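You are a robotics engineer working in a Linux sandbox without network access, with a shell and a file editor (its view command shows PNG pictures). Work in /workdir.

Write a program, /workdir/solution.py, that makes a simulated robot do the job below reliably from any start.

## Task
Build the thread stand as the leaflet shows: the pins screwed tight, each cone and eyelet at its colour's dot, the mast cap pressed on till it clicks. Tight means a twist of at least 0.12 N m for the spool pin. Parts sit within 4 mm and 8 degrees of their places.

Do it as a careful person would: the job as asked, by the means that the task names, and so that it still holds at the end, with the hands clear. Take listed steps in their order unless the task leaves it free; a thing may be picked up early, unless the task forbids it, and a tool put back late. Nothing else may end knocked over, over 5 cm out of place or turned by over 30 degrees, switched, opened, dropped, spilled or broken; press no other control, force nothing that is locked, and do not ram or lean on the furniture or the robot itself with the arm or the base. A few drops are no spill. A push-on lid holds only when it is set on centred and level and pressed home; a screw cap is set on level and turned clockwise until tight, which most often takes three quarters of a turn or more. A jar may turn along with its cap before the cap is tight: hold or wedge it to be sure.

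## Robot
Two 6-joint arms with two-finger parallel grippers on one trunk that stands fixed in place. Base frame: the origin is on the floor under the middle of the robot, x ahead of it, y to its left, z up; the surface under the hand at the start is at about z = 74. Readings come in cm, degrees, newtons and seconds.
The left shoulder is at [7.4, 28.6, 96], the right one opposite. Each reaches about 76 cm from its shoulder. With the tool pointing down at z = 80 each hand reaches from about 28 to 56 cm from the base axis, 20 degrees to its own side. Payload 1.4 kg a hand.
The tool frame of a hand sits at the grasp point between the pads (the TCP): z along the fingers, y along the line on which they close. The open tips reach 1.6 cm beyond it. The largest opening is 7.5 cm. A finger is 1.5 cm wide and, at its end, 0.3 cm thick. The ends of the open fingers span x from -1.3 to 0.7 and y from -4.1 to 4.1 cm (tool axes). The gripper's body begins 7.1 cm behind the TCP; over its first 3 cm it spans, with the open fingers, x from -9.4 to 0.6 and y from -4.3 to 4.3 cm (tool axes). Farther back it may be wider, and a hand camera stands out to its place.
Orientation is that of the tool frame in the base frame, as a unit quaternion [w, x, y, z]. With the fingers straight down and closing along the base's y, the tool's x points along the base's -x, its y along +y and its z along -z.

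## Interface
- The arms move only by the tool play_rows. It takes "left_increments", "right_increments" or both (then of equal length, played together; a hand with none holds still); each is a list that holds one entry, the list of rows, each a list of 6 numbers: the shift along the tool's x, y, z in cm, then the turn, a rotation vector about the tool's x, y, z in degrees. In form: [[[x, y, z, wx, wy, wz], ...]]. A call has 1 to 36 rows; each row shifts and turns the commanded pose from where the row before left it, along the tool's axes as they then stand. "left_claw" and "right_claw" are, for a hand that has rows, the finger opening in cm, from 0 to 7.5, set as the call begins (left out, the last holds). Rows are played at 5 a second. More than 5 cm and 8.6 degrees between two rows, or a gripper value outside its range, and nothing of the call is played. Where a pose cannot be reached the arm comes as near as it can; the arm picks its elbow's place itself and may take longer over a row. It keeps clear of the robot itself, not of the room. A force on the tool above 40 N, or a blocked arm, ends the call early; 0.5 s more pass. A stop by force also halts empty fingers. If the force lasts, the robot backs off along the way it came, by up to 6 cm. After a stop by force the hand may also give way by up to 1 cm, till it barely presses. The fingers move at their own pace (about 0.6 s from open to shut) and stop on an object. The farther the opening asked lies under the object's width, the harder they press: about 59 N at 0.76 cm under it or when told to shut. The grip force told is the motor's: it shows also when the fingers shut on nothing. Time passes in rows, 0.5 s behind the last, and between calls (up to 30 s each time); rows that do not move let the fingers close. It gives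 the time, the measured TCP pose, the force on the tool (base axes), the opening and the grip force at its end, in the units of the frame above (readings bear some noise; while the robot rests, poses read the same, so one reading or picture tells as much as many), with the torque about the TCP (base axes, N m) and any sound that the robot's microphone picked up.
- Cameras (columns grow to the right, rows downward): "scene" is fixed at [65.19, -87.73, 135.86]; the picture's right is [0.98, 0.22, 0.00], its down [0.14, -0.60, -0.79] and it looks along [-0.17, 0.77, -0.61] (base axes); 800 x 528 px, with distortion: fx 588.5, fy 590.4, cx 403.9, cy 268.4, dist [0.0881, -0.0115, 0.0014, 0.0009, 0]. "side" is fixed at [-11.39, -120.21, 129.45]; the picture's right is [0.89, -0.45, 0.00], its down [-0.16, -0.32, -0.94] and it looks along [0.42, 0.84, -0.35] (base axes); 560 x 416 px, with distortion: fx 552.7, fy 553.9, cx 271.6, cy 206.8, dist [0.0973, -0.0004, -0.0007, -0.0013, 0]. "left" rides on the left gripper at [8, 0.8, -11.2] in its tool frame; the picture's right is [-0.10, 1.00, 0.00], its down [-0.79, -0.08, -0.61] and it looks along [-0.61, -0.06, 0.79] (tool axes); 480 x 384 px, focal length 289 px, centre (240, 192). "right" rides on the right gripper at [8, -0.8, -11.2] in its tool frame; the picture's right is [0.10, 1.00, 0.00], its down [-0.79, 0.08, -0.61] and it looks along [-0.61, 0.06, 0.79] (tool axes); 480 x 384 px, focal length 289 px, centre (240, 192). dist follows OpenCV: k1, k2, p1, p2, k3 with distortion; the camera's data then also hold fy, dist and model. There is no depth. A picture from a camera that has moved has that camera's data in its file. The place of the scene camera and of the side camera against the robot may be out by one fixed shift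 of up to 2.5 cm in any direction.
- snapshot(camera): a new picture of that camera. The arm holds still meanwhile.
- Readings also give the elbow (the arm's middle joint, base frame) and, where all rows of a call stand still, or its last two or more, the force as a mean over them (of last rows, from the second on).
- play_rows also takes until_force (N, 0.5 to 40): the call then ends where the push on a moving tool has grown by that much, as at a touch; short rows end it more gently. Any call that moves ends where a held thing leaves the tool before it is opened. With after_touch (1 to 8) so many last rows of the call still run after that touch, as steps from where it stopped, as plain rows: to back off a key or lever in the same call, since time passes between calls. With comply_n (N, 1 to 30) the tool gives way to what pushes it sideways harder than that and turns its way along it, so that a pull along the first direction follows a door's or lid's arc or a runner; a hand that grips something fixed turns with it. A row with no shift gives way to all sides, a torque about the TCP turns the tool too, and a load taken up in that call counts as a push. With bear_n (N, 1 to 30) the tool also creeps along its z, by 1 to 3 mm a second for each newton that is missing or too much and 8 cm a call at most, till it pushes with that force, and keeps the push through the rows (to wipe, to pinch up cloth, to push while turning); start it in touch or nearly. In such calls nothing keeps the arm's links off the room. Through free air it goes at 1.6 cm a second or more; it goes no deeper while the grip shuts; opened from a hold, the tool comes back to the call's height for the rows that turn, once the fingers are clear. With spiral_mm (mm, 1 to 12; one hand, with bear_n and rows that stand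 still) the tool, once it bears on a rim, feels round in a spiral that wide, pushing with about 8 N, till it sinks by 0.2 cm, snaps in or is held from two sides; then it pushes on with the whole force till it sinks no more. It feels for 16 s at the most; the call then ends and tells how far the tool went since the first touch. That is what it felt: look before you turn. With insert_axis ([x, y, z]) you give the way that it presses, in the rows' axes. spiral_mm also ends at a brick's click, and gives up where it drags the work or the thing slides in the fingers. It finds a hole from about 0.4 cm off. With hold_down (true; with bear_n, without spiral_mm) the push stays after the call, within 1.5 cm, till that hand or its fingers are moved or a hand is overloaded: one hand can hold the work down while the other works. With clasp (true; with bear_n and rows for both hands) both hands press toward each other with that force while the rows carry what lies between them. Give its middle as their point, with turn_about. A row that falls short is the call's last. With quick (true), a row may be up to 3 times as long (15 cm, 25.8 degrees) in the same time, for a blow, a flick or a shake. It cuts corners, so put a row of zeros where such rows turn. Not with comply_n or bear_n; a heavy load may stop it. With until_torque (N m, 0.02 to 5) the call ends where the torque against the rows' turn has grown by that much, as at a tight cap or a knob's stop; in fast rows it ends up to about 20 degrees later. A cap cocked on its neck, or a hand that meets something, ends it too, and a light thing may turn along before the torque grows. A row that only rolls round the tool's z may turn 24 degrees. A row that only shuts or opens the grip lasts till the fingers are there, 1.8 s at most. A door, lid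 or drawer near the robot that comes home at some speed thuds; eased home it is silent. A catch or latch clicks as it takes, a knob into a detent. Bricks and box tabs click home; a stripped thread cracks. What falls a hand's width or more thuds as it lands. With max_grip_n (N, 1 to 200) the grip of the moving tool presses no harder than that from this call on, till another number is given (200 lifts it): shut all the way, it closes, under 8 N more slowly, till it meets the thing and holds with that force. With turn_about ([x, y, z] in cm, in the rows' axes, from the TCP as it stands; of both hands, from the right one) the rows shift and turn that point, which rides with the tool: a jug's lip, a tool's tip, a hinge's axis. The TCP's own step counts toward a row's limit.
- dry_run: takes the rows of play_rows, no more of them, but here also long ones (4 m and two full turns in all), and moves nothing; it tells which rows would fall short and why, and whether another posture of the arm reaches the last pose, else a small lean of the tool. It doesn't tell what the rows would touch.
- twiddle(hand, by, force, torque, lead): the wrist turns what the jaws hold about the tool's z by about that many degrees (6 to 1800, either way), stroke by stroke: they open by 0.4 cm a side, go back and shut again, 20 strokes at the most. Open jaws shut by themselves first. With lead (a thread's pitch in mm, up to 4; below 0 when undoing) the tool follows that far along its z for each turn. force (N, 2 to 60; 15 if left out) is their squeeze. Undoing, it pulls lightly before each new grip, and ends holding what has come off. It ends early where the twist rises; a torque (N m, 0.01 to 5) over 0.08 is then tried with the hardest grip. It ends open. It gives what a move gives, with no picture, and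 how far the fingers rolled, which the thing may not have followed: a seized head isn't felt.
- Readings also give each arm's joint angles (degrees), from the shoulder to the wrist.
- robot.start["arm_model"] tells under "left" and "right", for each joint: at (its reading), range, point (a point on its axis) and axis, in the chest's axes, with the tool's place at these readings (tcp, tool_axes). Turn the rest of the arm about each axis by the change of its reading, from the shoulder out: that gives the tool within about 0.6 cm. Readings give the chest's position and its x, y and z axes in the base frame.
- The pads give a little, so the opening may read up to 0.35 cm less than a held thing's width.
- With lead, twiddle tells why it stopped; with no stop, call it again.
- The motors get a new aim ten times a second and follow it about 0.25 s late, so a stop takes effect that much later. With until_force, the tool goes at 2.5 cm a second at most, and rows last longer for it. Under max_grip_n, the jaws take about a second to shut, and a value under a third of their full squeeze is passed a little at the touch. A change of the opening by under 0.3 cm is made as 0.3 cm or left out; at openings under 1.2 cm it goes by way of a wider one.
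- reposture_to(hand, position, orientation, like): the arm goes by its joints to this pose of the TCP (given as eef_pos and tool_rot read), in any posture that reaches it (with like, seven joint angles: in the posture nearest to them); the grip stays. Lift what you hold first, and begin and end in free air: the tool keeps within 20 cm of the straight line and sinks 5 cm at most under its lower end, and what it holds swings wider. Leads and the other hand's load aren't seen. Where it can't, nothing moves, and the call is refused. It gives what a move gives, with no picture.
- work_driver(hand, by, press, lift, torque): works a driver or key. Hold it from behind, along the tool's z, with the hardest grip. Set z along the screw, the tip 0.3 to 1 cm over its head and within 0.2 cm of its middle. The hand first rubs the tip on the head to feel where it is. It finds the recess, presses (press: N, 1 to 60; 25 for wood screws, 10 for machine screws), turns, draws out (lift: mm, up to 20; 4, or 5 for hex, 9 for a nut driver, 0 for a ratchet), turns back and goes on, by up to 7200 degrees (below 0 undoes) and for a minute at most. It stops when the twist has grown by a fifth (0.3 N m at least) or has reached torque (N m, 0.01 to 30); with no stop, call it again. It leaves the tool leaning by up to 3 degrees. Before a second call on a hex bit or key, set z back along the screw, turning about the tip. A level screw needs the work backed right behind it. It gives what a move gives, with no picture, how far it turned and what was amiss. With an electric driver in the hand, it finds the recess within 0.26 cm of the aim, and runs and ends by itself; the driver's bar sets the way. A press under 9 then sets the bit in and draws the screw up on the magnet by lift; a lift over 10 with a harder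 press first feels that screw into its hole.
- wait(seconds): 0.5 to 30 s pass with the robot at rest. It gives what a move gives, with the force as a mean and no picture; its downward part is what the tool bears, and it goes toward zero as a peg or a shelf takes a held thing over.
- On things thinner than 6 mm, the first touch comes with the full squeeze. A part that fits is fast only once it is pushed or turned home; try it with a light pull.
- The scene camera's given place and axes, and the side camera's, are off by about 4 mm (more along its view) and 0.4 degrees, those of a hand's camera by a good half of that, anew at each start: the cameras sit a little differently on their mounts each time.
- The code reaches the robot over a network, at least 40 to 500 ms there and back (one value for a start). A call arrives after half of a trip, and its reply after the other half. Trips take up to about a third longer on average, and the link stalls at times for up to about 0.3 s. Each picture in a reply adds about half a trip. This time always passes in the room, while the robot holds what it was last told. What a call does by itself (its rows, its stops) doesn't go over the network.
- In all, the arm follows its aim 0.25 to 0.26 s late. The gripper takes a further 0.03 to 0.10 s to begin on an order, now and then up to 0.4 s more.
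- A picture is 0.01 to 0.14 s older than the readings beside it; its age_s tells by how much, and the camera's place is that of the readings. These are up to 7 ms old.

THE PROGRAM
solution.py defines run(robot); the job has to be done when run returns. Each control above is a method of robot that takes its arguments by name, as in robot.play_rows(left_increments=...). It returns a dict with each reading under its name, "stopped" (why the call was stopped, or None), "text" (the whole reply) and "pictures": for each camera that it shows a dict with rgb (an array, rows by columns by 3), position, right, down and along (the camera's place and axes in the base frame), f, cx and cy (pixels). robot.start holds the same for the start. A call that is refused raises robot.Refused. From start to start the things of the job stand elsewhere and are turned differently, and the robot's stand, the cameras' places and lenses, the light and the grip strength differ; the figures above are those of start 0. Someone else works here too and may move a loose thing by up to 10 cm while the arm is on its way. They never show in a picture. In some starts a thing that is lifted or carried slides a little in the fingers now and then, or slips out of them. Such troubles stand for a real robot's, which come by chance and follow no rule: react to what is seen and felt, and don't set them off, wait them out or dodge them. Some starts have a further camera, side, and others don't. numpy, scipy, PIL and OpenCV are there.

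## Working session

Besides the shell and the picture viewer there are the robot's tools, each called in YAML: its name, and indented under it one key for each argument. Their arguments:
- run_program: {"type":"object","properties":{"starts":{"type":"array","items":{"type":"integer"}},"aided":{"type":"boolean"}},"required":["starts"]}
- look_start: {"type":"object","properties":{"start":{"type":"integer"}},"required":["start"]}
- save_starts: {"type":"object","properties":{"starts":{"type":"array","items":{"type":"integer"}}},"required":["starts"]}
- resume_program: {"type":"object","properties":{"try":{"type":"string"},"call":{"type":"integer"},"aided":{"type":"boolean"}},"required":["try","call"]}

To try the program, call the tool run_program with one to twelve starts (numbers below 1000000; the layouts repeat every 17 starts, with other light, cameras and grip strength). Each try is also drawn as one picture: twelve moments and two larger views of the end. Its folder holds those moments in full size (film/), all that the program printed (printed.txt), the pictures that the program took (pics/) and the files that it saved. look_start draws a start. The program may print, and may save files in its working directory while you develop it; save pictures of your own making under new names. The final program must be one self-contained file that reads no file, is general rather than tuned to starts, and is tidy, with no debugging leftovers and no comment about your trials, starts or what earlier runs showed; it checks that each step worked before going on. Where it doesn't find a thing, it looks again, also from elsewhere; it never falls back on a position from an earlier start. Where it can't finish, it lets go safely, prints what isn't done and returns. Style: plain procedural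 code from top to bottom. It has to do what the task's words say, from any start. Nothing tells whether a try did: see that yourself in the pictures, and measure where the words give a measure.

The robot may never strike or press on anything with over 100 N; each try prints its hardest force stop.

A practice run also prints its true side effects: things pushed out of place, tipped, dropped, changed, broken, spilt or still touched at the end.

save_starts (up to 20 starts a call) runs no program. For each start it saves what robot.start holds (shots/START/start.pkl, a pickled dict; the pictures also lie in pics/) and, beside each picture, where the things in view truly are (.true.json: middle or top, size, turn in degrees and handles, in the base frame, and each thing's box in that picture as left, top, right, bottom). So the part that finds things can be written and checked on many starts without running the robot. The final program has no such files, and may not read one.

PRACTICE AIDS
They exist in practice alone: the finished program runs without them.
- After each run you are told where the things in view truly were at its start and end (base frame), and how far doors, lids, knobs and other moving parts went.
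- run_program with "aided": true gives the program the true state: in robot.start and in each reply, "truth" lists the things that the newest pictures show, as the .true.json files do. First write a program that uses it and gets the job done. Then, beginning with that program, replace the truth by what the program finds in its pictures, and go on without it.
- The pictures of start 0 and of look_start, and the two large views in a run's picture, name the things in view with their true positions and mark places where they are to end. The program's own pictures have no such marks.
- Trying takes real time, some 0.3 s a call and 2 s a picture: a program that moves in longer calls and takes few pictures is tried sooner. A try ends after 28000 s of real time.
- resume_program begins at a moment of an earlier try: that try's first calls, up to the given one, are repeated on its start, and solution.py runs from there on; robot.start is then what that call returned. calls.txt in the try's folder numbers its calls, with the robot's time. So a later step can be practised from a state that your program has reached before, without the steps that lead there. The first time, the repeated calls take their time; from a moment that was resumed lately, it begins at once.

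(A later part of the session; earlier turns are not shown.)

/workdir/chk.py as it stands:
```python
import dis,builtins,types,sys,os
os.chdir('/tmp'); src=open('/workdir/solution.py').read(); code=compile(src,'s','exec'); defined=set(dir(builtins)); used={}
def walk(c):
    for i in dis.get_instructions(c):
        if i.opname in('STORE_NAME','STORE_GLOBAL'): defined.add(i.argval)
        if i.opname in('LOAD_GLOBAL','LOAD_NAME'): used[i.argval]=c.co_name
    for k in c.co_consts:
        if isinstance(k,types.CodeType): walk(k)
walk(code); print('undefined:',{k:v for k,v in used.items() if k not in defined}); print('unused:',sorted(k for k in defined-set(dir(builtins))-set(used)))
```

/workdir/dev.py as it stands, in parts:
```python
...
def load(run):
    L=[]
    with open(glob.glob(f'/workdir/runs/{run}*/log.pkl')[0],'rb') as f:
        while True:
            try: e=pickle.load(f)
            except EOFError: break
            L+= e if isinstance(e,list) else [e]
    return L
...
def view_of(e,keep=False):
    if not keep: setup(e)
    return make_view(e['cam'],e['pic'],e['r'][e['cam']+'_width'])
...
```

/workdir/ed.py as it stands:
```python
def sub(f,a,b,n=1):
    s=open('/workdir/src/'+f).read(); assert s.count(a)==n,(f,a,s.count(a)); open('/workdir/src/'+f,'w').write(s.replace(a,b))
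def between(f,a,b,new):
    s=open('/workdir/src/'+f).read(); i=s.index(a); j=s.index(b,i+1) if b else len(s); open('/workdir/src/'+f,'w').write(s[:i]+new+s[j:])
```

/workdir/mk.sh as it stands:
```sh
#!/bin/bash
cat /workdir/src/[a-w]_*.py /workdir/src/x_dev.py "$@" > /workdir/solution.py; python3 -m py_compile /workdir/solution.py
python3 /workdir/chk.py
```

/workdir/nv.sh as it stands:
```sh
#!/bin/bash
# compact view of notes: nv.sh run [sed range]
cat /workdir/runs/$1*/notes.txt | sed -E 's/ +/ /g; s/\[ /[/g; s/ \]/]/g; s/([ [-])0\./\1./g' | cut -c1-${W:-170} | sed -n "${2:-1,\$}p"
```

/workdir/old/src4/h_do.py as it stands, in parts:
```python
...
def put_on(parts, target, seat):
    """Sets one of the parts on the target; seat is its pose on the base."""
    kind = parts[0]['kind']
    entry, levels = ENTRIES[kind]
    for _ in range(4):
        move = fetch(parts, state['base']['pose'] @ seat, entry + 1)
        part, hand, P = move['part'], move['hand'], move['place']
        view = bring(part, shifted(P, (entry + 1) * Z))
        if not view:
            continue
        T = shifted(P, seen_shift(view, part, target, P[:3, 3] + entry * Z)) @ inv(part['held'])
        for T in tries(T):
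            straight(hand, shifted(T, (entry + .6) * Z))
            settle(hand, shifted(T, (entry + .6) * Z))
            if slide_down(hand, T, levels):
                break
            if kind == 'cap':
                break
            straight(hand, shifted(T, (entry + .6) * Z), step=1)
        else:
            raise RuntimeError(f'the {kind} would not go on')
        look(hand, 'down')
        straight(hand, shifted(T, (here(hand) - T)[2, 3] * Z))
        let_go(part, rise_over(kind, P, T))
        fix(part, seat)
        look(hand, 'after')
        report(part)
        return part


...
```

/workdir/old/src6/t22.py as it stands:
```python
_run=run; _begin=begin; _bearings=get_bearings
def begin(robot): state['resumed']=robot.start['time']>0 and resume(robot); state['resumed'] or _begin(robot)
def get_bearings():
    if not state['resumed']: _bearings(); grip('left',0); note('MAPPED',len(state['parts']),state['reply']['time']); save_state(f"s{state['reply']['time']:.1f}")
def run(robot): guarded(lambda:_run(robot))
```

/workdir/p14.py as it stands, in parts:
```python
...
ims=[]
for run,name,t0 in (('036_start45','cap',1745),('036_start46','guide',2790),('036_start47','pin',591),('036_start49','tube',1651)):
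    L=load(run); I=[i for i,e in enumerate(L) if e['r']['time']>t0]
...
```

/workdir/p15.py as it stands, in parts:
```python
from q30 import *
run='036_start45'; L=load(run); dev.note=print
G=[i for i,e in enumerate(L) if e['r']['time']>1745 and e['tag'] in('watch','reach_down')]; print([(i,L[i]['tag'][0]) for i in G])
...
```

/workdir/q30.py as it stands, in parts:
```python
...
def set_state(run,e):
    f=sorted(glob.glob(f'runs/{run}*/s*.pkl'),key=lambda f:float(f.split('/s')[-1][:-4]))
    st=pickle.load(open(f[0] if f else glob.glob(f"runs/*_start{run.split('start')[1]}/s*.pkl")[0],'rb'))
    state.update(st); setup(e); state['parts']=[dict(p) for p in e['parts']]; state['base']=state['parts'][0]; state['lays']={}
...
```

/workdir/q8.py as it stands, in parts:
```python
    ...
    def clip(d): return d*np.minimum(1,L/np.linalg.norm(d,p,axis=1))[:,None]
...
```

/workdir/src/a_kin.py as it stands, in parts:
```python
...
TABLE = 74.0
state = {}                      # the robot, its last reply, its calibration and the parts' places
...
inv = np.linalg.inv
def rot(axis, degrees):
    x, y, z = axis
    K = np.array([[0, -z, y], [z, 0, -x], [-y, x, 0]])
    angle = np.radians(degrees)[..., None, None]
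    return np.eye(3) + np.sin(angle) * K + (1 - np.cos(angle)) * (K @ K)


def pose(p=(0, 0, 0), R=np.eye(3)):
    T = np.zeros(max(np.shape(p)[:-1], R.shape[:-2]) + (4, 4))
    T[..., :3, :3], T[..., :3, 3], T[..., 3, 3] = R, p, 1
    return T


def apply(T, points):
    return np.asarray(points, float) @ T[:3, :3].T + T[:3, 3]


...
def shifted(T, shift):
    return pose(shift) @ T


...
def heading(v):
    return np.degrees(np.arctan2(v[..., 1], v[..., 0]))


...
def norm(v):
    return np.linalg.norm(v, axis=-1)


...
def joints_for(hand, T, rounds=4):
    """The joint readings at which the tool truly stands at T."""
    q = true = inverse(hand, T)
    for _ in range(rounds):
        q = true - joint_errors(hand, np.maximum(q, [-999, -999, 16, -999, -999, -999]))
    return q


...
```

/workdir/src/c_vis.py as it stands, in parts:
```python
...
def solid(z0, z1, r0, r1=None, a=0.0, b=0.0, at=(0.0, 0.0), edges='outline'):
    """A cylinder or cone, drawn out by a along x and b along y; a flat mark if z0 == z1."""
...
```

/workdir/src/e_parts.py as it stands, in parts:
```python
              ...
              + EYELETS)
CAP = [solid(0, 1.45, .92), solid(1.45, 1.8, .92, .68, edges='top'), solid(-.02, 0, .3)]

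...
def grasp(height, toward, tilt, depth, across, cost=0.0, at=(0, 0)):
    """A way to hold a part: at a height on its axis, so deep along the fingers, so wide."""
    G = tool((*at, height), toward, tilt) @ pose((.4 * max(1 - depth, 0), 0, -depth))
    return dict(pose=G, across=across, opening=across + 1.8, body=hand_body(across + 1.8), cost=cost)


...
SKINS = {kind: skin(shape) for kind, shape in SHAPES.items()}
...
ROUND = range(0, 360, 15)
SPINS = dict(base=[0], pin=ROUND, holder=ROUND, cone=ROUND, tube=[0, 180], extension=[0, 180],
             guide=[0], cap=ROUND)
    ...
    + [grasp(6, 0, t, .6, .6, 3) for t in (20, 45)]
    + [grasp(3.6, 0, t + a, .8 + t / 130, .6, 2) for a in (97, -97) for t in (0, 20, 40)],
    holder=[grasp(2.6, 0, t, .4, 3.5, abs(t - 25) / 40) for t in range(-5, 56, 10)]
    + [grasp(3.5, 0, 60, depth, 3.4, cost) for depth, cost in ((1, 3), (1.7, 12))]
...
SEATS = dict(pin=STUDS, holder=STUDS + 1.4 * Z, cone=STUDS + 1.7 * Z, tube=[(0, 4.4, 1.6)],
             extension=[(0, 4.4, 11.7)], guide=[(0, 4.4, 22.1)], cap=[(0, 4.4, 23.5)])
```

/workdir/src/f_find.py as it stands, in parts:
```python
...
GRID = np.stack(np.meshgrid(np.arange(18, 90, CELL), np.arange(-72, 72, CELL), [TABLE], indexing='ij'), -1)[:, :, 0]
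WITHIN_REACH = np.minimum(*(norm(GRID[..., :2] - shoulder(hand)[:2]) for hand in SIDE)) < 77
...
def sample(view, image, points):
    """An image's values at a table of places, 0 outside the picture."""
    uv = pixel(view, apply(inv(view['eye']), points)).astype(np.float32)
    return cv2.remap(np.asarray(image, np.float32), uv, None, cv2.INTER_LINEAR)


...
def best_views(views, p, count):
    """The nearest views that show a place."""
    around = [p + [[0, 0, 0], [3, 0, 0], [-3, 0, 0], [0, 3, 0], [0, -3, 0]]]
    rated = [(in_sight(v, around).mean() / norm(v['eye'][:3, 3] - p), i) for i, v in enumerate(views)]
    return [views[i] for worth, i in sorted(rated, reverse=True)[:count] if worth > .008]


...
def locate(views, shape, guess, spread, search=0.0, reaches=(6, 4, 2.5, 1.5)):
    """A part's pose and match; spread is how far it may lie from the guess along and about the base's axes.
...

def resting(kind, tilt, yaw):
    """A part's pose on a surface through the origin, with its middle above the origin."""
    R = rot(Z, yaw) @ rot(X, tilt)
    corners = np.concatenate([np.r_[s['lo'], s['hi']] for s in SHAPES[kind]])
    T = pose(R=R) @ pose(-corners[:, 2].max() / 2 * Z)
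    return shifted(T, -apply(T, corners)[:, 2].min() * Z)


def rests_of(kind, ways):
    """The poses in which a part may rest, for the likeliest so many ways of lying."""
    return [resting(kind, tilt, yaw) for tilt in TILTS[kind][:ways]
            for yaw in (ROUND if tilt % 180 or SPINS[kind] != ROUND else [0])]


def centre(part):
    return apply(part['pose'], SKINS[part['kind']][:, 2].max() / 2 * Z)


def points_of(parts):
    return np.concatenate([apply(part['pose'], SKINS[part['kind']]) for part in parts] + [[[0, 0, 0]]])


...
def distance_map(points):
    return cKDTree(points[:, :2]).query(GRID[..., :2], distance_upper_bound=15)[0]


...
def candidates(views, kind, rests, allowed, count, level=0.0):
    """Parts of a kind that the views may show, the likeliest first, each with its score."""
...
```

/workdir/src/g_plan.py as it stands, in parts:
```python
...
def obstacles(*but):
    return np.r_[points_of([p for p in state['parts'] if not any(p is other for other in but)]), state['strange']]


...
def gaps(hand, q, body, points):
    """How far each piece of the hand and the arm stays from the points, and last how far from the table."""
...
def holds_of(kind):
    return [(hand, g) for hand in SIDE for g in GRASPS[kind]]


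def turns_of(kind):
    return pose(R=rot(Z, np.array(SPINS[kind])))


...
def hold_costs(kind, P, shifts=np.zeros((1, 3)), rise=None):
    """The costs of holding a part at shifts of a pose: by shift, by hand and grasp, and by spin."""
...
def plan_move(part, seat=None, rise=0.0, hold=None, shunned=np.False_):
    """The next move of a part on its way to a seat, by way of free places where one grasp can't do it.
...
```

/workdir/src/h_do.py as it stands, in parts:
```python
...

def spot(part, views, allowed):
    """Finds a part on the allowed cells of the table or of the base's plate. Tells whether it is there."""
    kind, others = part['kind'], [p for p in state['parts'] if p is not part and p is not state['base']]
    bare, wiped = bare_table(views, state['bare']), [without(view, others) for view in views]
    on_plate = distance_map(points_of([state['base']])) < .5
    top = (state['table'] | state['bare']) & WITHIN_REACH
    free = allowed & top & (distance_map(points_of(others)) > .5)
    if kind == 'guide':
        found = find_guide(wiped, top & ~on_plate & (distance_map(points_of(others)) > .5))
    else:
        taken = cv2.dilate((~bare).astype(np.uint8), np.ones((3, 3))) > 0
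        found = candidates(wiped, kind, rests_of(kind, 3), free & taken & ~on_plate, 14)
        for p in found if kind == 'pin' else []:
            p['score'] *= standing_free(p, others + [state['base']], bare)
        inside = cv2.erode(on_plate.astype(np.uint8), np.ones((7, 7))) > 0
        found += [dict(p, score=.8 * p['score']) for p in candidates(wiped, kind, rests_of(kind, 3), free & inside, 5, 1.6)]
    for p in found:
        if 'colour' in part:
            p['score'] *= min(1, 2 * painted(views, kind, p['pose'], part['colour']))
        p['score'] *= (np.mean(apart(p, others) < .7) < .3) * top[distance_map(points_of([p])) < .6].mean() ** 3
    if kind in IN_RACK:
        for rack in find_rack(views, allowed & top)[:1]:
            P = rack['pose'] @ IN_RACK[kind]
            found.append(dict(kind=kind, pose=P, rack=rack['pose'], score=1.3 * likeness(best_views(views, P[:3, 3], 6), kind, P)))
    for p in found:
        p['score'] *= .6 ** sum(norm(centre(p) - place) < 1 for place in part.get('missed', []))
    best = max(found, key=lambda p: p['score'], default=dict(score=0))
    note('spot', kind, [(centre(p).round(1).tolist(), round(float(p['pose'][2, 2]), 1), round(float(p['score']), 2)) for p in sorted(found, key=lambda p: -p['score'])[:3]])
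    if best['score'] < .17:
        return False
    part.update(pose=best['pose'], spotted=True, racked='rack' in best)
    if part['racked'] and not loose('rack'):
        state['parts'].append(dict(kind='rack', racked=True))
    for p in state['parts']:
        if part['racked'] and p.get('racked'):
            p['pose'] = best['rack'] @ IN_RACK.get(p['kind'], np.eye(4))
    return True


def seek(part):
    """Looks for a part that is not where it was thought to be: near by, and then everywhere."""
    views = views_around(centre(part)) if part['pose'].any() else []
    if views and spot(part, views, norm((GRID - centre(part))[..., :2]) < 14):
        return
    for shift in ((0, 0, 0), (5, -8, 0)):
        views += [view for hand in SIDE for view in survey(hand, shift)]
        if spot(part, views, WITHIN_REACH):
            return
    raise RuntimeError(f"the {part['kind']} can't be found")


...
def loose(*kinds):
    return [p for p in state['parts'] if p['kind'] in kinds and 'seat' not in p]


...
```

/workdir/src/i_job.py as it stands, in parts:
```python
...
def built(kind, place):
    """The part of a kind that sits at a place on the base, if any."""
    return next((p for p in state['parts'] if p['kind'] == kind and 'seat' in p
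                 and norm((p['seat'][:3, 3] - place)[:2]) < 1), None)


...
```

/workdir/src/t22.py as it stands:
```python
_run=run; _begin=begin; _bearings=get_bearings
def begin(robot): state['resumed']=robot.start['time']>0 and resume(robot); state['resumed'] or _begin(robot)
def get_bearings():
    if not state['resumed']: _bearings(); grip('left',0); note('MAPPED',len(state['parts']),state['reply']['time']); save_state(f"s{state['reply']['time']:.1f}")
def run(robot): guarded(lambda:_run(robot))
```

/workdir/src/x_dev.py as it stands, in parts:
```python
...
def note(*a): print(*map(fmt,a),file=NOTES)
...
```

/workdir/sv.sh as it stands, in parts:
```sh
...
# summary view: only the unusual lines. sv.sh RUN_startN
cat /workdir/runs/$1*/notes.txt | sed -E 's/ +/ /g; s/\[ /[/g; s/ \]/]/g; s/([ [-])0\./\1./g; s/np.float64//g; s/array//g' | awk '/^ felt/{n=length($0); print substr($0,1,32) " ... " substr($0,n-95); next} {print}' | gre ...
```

```bash
cd /workdir; python3 - <<'E'
from ed import *
sub('f_find.py','''def resting(kind''','''def right_way_round(views, T):
    """How well the views agree that a cap at this pose has its dark hole at the one end and none at the other."""
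    ring = rot(Z, np.array(ROUND))[:, :, 0]
    agreement = 1
    for view in views:
        eye = apply(inv(T), view['eye'][:3, 3]) - .9 * Z
        if abs(eye[2]) > .45 * norm(eye):
            middle, round_it = sample(view, view['rgb'][..., 0], [apply(T, r * ring + 1.8 * (eye[2] > 0) * Z) for r in (.1, .58)])
            hole = np.clip((.92 - middle.mean() / (np.median(round_it) + 1)) / .15, 0, 1)
            agreement *= 1 - .3 * abs(hole - (eye[2] < 0))
    return agreement


def resting(kind''')
sub('h_do.py','''    part.update(pose=best['pose'], spotted=True''','''    if kind == 'cap':
        seeing, foot = best_views(views, centre(best), 3), centre(best) - .9 * Z
        ways = [locate(seeing, CAP, shifted(rest, foot), [.3, .3, .05, 0, 0, 8 * (abs(rest[2, 2]) < .5)], .5) for rest in rests_of(kind, 3)]
        best['pose'] = max(ways, key=lambda way: way[1] * right_way_round(seeing, way[0]))[0]
        note('cap', sorted([(round(float(m * right_way_round(seeing, P)), 2), round(float(m), 2), round(P[2, 2]), round(heading(P[:3, 2]))) for P, m in ways])[-4:])
    part.update(pose=best['pose'], spotted=True''')
between('h_do.py',"        inside = cv2.erode(on_plate","    for p in found:\n        if 'colour'",'''        lying = [rest for rest in rests_of(kind, 3) if abs(rest[2, 2]) < .5 and SKINS[kind][:, 2].max() > 7]
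        leaning = [pose(R=rot(np.cross(rest[:3, 2], Z), tip)) @ rest for rest in lying for tip in (-11, 11)]
        for rests, level, cells in ((rests_of(kind, 3), 1.6, to_plate < 2.5), (leaning, .85, (to_plate > 0) & (to_plate < 5))):
            found += [dict(p, score=.85 * p['score'] * supported(p)) for p in candidates(wiped, kind, rests, free & cells, 6, level)]
''')
sub('h_do.py',"    on_plate = distance_map(points_of([state['base']])) < .5\n","    to_plate = off_plate(GRID)\n    on_plate = to_plate < .3\n")
sub('h_do.py','''def spot(part''','''def off_plate(points):
    """How far points lie, in plan, outside the base's plate."""
    return norm(np.maximum(abs(apply(inv(state['base']['pose']), points)[..., :2]) - [14.4, 4.13], 0)) - 2


def supported(part):
    """How well a part rests on the base's plate, or on its edge, without floating or sinking in: from 0 to 1."""
    points = points_of([part])[:-1]
    over = points[off_plate(points) < 0, 2] - TABLE - 1.6
    return np.clip(1.6 - 2 * abs(over.min(initial=9)), 0, 1)


def spot(part''')
sub('h_do.py','''    """Finds a part on the allowed cells of the table or of the base's plate. Tells whether it is there."""''','''    """Finds a part on the allowed cells of the table or on the base's plate. Tells how well it is seen there."""''')
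sub('h_do.py',"def spot(part, views, allowed):","def spot(part, views, allowed, least):")
sub('h_do.py',"Tells how well it is seen there.","Tells whether it is seen well enough.")
sub('h_do.py',"    if best['score'] < .17:\n","    if best['score'] < least:\n")
sub('h_do.py',"""for place in part.get('missed', []))
""","""for place in part.get('missed', []))
        p['score'] *= .75 if part['pose'].any() and norm((centre(p) - centre(part))[:2]) > 16 else 1
""")
sub('h_do.py',"[..., :2]) < 14):","[..., :2]) < 14, .28):")
sub('h_do.py',"spot(part, views, WITHIN_REACH):","spot(part, views, WITHIN_REACH, .16):")
sub('e_parts.py',", solid(-.02, 0, .3)]","]")
E
cat > p16.py <<'E'
from q30 import *
dev.note=lambda *a:print(*[str(x).replace('np.float64','') for x in a])
for run,idx,kind in (('036_start45',[115,116],'cap'),('036_start45',[154,155],'cap'),('036_start45',[156,157],'cap'),('036_start47',[43,44],'pin'),('036_start49',[105,106],'tube')):
    L=load(run); e=L[idx[0]]; set_state(run,e); V=[view_of(L[i],True) for i in idx]
    part=[p for p in loose(kind) if kind!='pin' or abs(centre(p)[0]-51)<2][0]; t0=time.time()
    print(run,spot(part,V,norm((GRID-centre(part))[...,:2])<14,.17),centre(part),part['pose'][:3,2],round(time.time()-t0))
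    if kind!='cap':
        seat=state['base']['pose']@pose([p for p in SEATS[kind] if not built(kind,p)][0]); m=plan_move(part,seat,3); print('plan',m['cost'])
E
./mk.sh src/t22.py; python3 p16.py | cut -c1-250
```

```text
undefined: {}
unused: []
spot cap [([33.4, -14.6, 74.9], -0.0, 0.63), ([33.5, -14.7, 74.9], 0.0, 0.61), ([33.4, -14.6, 74.7], 1.0, 0.59)]
cap [(0.66, 0.66, 0, -117), (0.69, 0.69, 0, -24), (0.8, 0.8, 0, -31), (0.8, 0.8, 0, -26)]
036_start45 True [ 33.43 -14.64  74.93] [ 0.86 -0.52 -0.  ] 1
spot cap [([37.3, -13.4, 75.1], -1.0, 0.71), ([37.4, -13.3, 74.7], 1.0, 0.7), ([37.5, -13.4, 74.9], -0.0, 0.62)]
cap [(0.71, 0.71, 0, -157), (0.73, 0.73, 0, -150), (0.73, 0.73, 0, -146), (1.0, 1.0, -1, 97)]
036_start45 True [ 37.21 -13.49  75.25] [-0.  0. -1.] 2
spot cap [([37.3, -13.6, 75.1], -1.0, 0.76), ([37.4, -13.6, 74.7], 1.0, 0.75), ([37.4, -13.5, 74.9], -0.0, 0.65)]
cap [(0.56, 0.56, 0, 60), (0.57, 0.57, 0, -1), (0.59, 0.59, 0, -29), (0.97, 0.97, -1, -145)]
036_start45 True [ 37.27 -13.62  75.24] [-0. -0. -1.] 2
spot pin [([57.1, -2.6, 76.4], -0.1, 0.21), ([56.9, -5.4, 76.4], -0.1, 0.14), ([59.9, -6.1, 75.6], -0.3, 0.13)]
036_start47 True [57.07 -2.57 76.38] [ 0.88  0.46 -0.12] 5
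plan inf
spot tube [([58.8, -15.1, 74.7], -0.0, 0.25), ([59.0, -15.1, 74.7], 0.0, 0.21), ([48.0, 3.7, 81.0], 1.0, 0.18)]
036_start49 True [ 58.82 -15.09  74.69] [ 0.97 -0.25 -0.  ] 4
plan inf
```

```bash
cd /workdir; cat >> p16.py <<'E'
        c=hold_costs(kind,part['pose'])[0]; H=holds_of(kind); pts=obstacles(part); pts=pts-.6*(pts[:,2:]<TABLE+1.7)*Z
        for k,(h,g) in enumerate(H):
            if np.isfinite(c[k]).any():
                G=[(gaps(h,joints_for(h,T),g['body'],pts)) for sp in range(len(SPINS[kind])) if np.isfinite(c[k,sp]) for T in [part['pose']@turns_of(kind)[sp]@g['pose']]]
                print(h,round(np.degrees(np.arccos(-g['pose'][2,2]))),g['pose'][2,3].round(1),g['across'],c[k].min().round(1),[(x.min().round(1).item(),x.argmin().item()) for x in G])
E
sed -i "s/('036_start45',\[115,116\],'cap'),('036_start45',\[154,155\],'cap'),('036_start45',\[156,157\],'cap'),//" p16.py; python3 p16.py | cut -c1-200 | head -40
```

```text
spot pin [([57.1, -2.6, 76.4], -0.1, 0.21), ([56.9, -5.4, 76.4], -0.1, 0.14), ([59.9, -6.1, 75.6], -0.3, 0.13)]
036_start47 True [57.07 -2.57 76.38] [ 0.88  0.46 -0.12] 5
plan inf
right 137 2.8 0.6 2.3 [(0.1, 0)]
spot tube [([58.8, -15.1, 74.7], -0.0, 0.25), ([59.0, -15.1, 74.7], 0.0, 0.21), ([48.0, 3.7, 81.0], 1.0, 0.18)]
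036_start49 True [ 58.82 -15.09  74.69] [ 0.97 -0.25 -0.  ] 4
plan inf
right 120 8.4 2.4 3.7 [(-1.1, 9)]
```

```bash
cd /workdir; python3 - <<'E'
import glob,re,numpy as np,collections
D=collections.defaultdict(list); H=collections.defaultdict(list); K=collections.defaultdict(list)
for f in glob.glob('runs/03[346]_*/notes.txt'):
    kind=None
    for l in open(f):
        if l.startswith('take'):
            kind=l.split()[1]; K[kind].append(float(l.split()[-1]))
        if l.startswith(' target'):
            x=re.sub(r'\[[^\]]*\]','',l).split(); D[kind].append((float(x[1]),float(x[2])))
        if l.startswith(' held'): H[kind].append(float(l.split()[-1]))
for k in D: a=np.array(D[k]); print(k,len(a),np.sort(a[:,0])[:6],np.sort(a[:,1])[:6],'held',np.sort(H[k])[:6])
for k in K: print(k,len(K[k]),np.sort(K[k])[:16])
E
```

```text
pin 63 [0.62 0.64 0.65 0.66 0.66 0.68] [0.66 0.67 0.7  0.72 0.72 0.73] held [0.   0.21 0.32 0.35 0.5  0.51]
holder 67 [0.   0.38 0.52 0.56 0.57 0.58] [0.   0.5  0.55 0.56 0.58 0.58] held [0.24 0.35 0.39 0.65 0.66 0.66]
cone 46 [0.   0.   0.   0.   0.54 0.58] [0. 0. 0. 0. 0. 0.] held [0.74 0.76 0.76 0.78 0.79 0.82]
tube 32 [0.5  0.51 0.52 0.54 0.54 0.55] [0. 0. 0. 0. 0. 0.] held [0.7  0.81 0.81 0.83 0.84 0.85]
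extension 24 [0.   0.57 0.63 0.72 0.72 0.73] [0.   0.28 0.48 0.54 0.55 0.56] held [0.74 0.76 0.78 0.79 0.8  0.8 ]
guide 8 [0.65 0.74 0.82 0.82 0.86 0.87] [0.79 0.79 0.8  0.85 0.86 0.89] held [0.14 0.6  0.63 0.68 0.7  0.71]
cap 35 [0.56 0.57 0.6  0.61 0.62 0.63] [0.66 0.71 0.82 0.84 0.85 0.86] held [0.62 0.68 0.71 0.73 0.75 0.76]
pin 174 [0.   0.03 0.07 0.18 0.19 0.23 0.24 0.25 0.25 0.25 0.31 0.35 0.36 0.36
 0.38 0.38]
holder 61 [0.01 0.01 0.02 0.12 0.23 0.44 0.44 0.46 0.47 0.49 0.49 0.49 0.5  0.5
 0.51 0.52]
cone 62 [0.51 0.53 0.55 0.56 0.57 0.57 0.58 0.58 0.59 0.59 0.6  0.6  0.6  0.6
 0.6  0.6 ]
tube 13 [0.46 0.47 0.49 0.49 0.51 0.52 0.52 0.53 0.54 0.55 0.57 0.59 0.6 ]
extension 11 [0.48 0.5  0.52 0.55 0.57 0.58 0.59 0.59 0.6  0.63 0.64]
guide 19 [0.11 0.23 0.31 0.57 0.57 0.6  0.62 0.62 0.63 0.63 0.63 0.63 0.64 0.64
 0.64 0.65]
cap 9 [0.02 0.68 0.76 0.77 0.77 0.78 0.78 0.78 0.79]
base 5 [0.55 0.56 0.59 0.6  0.65]
```

```bash
cd /workdir; python3 - <<'E'
from ed import *
sub('e_parts.py',"""    + [grasp(3.6, 0, t + a, .8 + t / 130, .6, 2) for a in (97, -97) for t in (0, 20, 40)],
""","""    + [grasp(h, 0, t + a, .8 + t / 130, w, cost) for a in (97, -97) for h, w, cost, tilts in
       ((3.6, .6, 2, (0, 20, 40)), (2.8, .6, 4, (-25, 30, 47)), (.7, 2.15, 5, (10, 30, 45))) for t in tilts],
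""")
E
cat > src/t24.py <<'E'
_turn_nut=turn_nut; _play=play; CNT=[0]
def turn_nut(part,*a):
    global play
    if part['turned']==0:
        def play(hand,path,claw=None,**k):
            r=_play(hand,path,claw,**k); return r and not (part['turned']>500 and claw is None and not k and len(path)>4)
    _turn_nut(part,*a); play=_play
_put_on=put_on
def put_on(*a):
    _put_on(*a); raise RuntimeError('test over')
E
./mk.sh src/t22.py src/t24.py; python3 p16.py | cut -c1-200 | head; grep -E ' (139\.7|183\.1) s' runs/036_start4[46]/calls.txt
```

```text
undefined: {}
unused: ['CNT']
spot pin [([57.1, -2.6, 76.4], -0.1, 0.21), ([56.9, -5.4, 76.4], -0.1, 0.14), ([59.9, -6.1, 75.6], -0.3, 0.13)]
036_start47 True [57.07 -2.57 76.38] [ 0.88  0.46 -0.12] 5
plan 24.12230863652493
right 137 2.8 0.6 2.3 [(0.1, 0)]
right 127 2.2 0.6 4.5 [(0.1, 0)]
right 144 1.9 0.6 4.2 [(0.7, 2)]
right 127 0.1 2.15 5.3 [(0.2, 1)]
right 142 -0.2 2.15 5.2 [(0.7, 2)]
spot tube [([58.8, -15.1, 74.7], -0.0, 0.25), ([59.0, -15.1, 74.7], 0.0, 0.21), ([48.0, 3.7, 81.0], 1.0, 0.18)]
036_start49 True [ 58.82 -15.09  74.69] [ 0.97 -0.25 -0.  ] 4
runs/036_start44/calls.txt:72 139.7 s play_rows
runs/036_start46/calls.txt:87 183.1 s play_rows
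```

resume_program:
  try: "036_start44"
  call: 72

```text
start 44: the program ran to its end; ended at 455 s after 196 calls; force stops 0; side effects: none; picture: runs/037_start44/film.png
truly, at the start (base frame, cm): thread stand base middle [51.7, -10.1, 76.2], turned -96.0 degrees; cone holder middle [49.6, 25.3, 76.2], turned -66.0 degrees; thread cone middle [58.1, -45.0, 79.5], turned -51.0 degrees; cone holder middle [69.7, 6.1, 76.2], turned -48.0 degrees; thread cone middle [48.4, -60.4, 79.5], turned -66.0 degrees; cone holder middle [37.2, 5.0, 76.2], turned 135.0 degrees; thread cone middle [54.7, -32.5, 79.5], turned -69.0 degrees; cone holder middle [65.0, 30.2, 76.2], turned -109.0 degrees; thread cone middle [47.1, -42.4, 79.5], turned 111.0 degrees; mast tube middle [29.8, -41.2, 81.0], turned -66.0 degrees; mast extension middle [32.4, -47.1, 81.1], turned -66.0 degrees; thread guide middle [26.1, -4.1, 74.7], turned 88.0 degrees; spool pin middle [36.6, -7.7, 74.7], turned 35.0 degrees; spool pin middle [32.2, 14.7, 74.7], turned 148.0 degrees; spool pin middle [30.3, 19.3, 74.7], turned -147.0 degrees; spool pin middle [33.9, 26.7, 74.7], turned 15.0 degrees
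truly, at the end (base frame, cm): thread stand base middle [51.7, -10.1, 76.2], turned -96.0 degrees; cone holder middle [49.6, 25.3, 76.2], turned -66.0 degrees; thread cone middle [58.1, -45.0, 79.5], turned -51.0 degrees; cone holder middle [69.7, 6.1, 76.2], turned -48.0 degrees; thread cone middle [48.4, -60.4, 79.5], turned -66.0 degrees; cone holder middle [37.2, 5.0, 76.2], turned 135.0 degrees; thread cone middle [54.7, -32.5, 79.5], turned -69.0 degrees; cone holder middle [65.0, 30.2, 76.2], turned -109.0 degrees; thread cone middle [47.1, -42.4, 79.5], turned 111.0 degrees; mast tube middle [29.8, -41.2, 81.0], turned -66.0 degrees; mast extension middle [32.4, -47.1, 81.1], turned -66.0 degrees; thread guide middle [26.1, -4.1, 74.7], turned 88.0 degrees; spool pin middle [52.1, 2.0, 79.6], turned -114.0 degrees; spool pin middle [32.2, 14.7, 74.7], turned 148.0 degrees; spool pin middle [30.3, 19.3, 74.7], turned -147.0 degrees; spool pin middle [33.9, 26.7, 74.7], turned 15.0 degrees
Stopped: test over
Not done: 3 x pin, 4 x holder, 4 x cone, 1 x tube, 1 x extension, 1 x guide, 1 x cap
```

```bash
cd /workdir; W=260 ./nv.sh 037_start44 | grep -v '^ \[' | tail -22
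```

```text
stroke left 20.00 35 -5 -95
move 21.77 False [37. -8. 75.] [40. -4. 74.] 60
take pin left 1 [-.15 .03 .32 1.33 -.16] .43 .75
 down [.14 -.11 .] F=[-4 3 0] M=[.02, -.06, -.01] w=2.4 g=0
 held [-. .02 . -.02 -. .17] .54
 set [.01 .18 .05] F=[-1 0 1] M=[-.01, .09, .01] w=0.48 g=37
move 5.04 True [40. -4. 78.] [52. 2. 76.] 20
take pin left 1 [-.2 -.22 . . -.] .82 .47
 down [-.05 -.04 .22] F=[0 0 2] M=[.1, .02, -.01] w=3.98 g=0
 held [-.09 .02 .03 -.2 .36 .03] .87
 target [-.07 -.17 -.01] .89 [-.07 -.17 -.01] .90
 on [. .04 .5] F=[0 0 6] M=[-.01, .09, -.02] w=2.11 g=34
 turn [-.12 .2 .43] F=[-8 4 4] M=[.01, -.17, .12] w=2.11 g=34
 pull [-.04 .21 .8] F=[-16 8 -12] M=[-.06, -.18, .04] w=2.11 g=34
 felt 520.00 [.03 .17 .] [10, 7, 4, 9, 6, 6, 7, 10, 10, 9, 10, 6] F=[-4 3 -1] M=[-.05, -.12, .06] w=2.09 g=35
 sits [-.01 .03 -.02 .15] .92 [.01 -.01 .09] .61
stand [([-.04, -.0, .01, -.07, .11, .07], .87), ([.04, .01, .01, -.05, -.2, -.14], .84)]
stroke again left 20.00 35 -5 -95
 target [-.03 -.09 -.] .82 [-.03 -.08 -.01] .88
 felt 2068.00 [.11 .1 .] [10, 7, 4, 9, 6, 6, 7, 10, 10, 9, 10, 6, 6, 8, 6, 4, 10, 10, 10, 9, 13, 5, 9, 12, 8, 11, 12, -5, 8, 3, 10, 8, 12, 10, 9, 10, 7, 10, -5, 8, 9, 11, 6, 0, 5, 8, 9, 11, 10, 7, 8, 9, 12, 14, 28, 32] F=[-11 3 0] M=[-.02, -.09, .32] w=2.06 g=
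 sits [-.01 .03 .05 .14] .93 [. -.01 .04] .76
DONE pin t=449.2 real=380 (array([-15.76, -9.7 , -4.77]), 35.0, 97)
```

```bash
cd /workdir; ./mk.sh src/t22.py; free -m | head -2; du -sh runs; df -h /workdir | tail -1
```

```text
undefined: {}
unused: []
               total        used        free      shared  buff/cache   available
Mem:            3984         380        3538          13         299        3604
2.7G	runs
/dev/vda        252G  4.3G   77G   6% /
```

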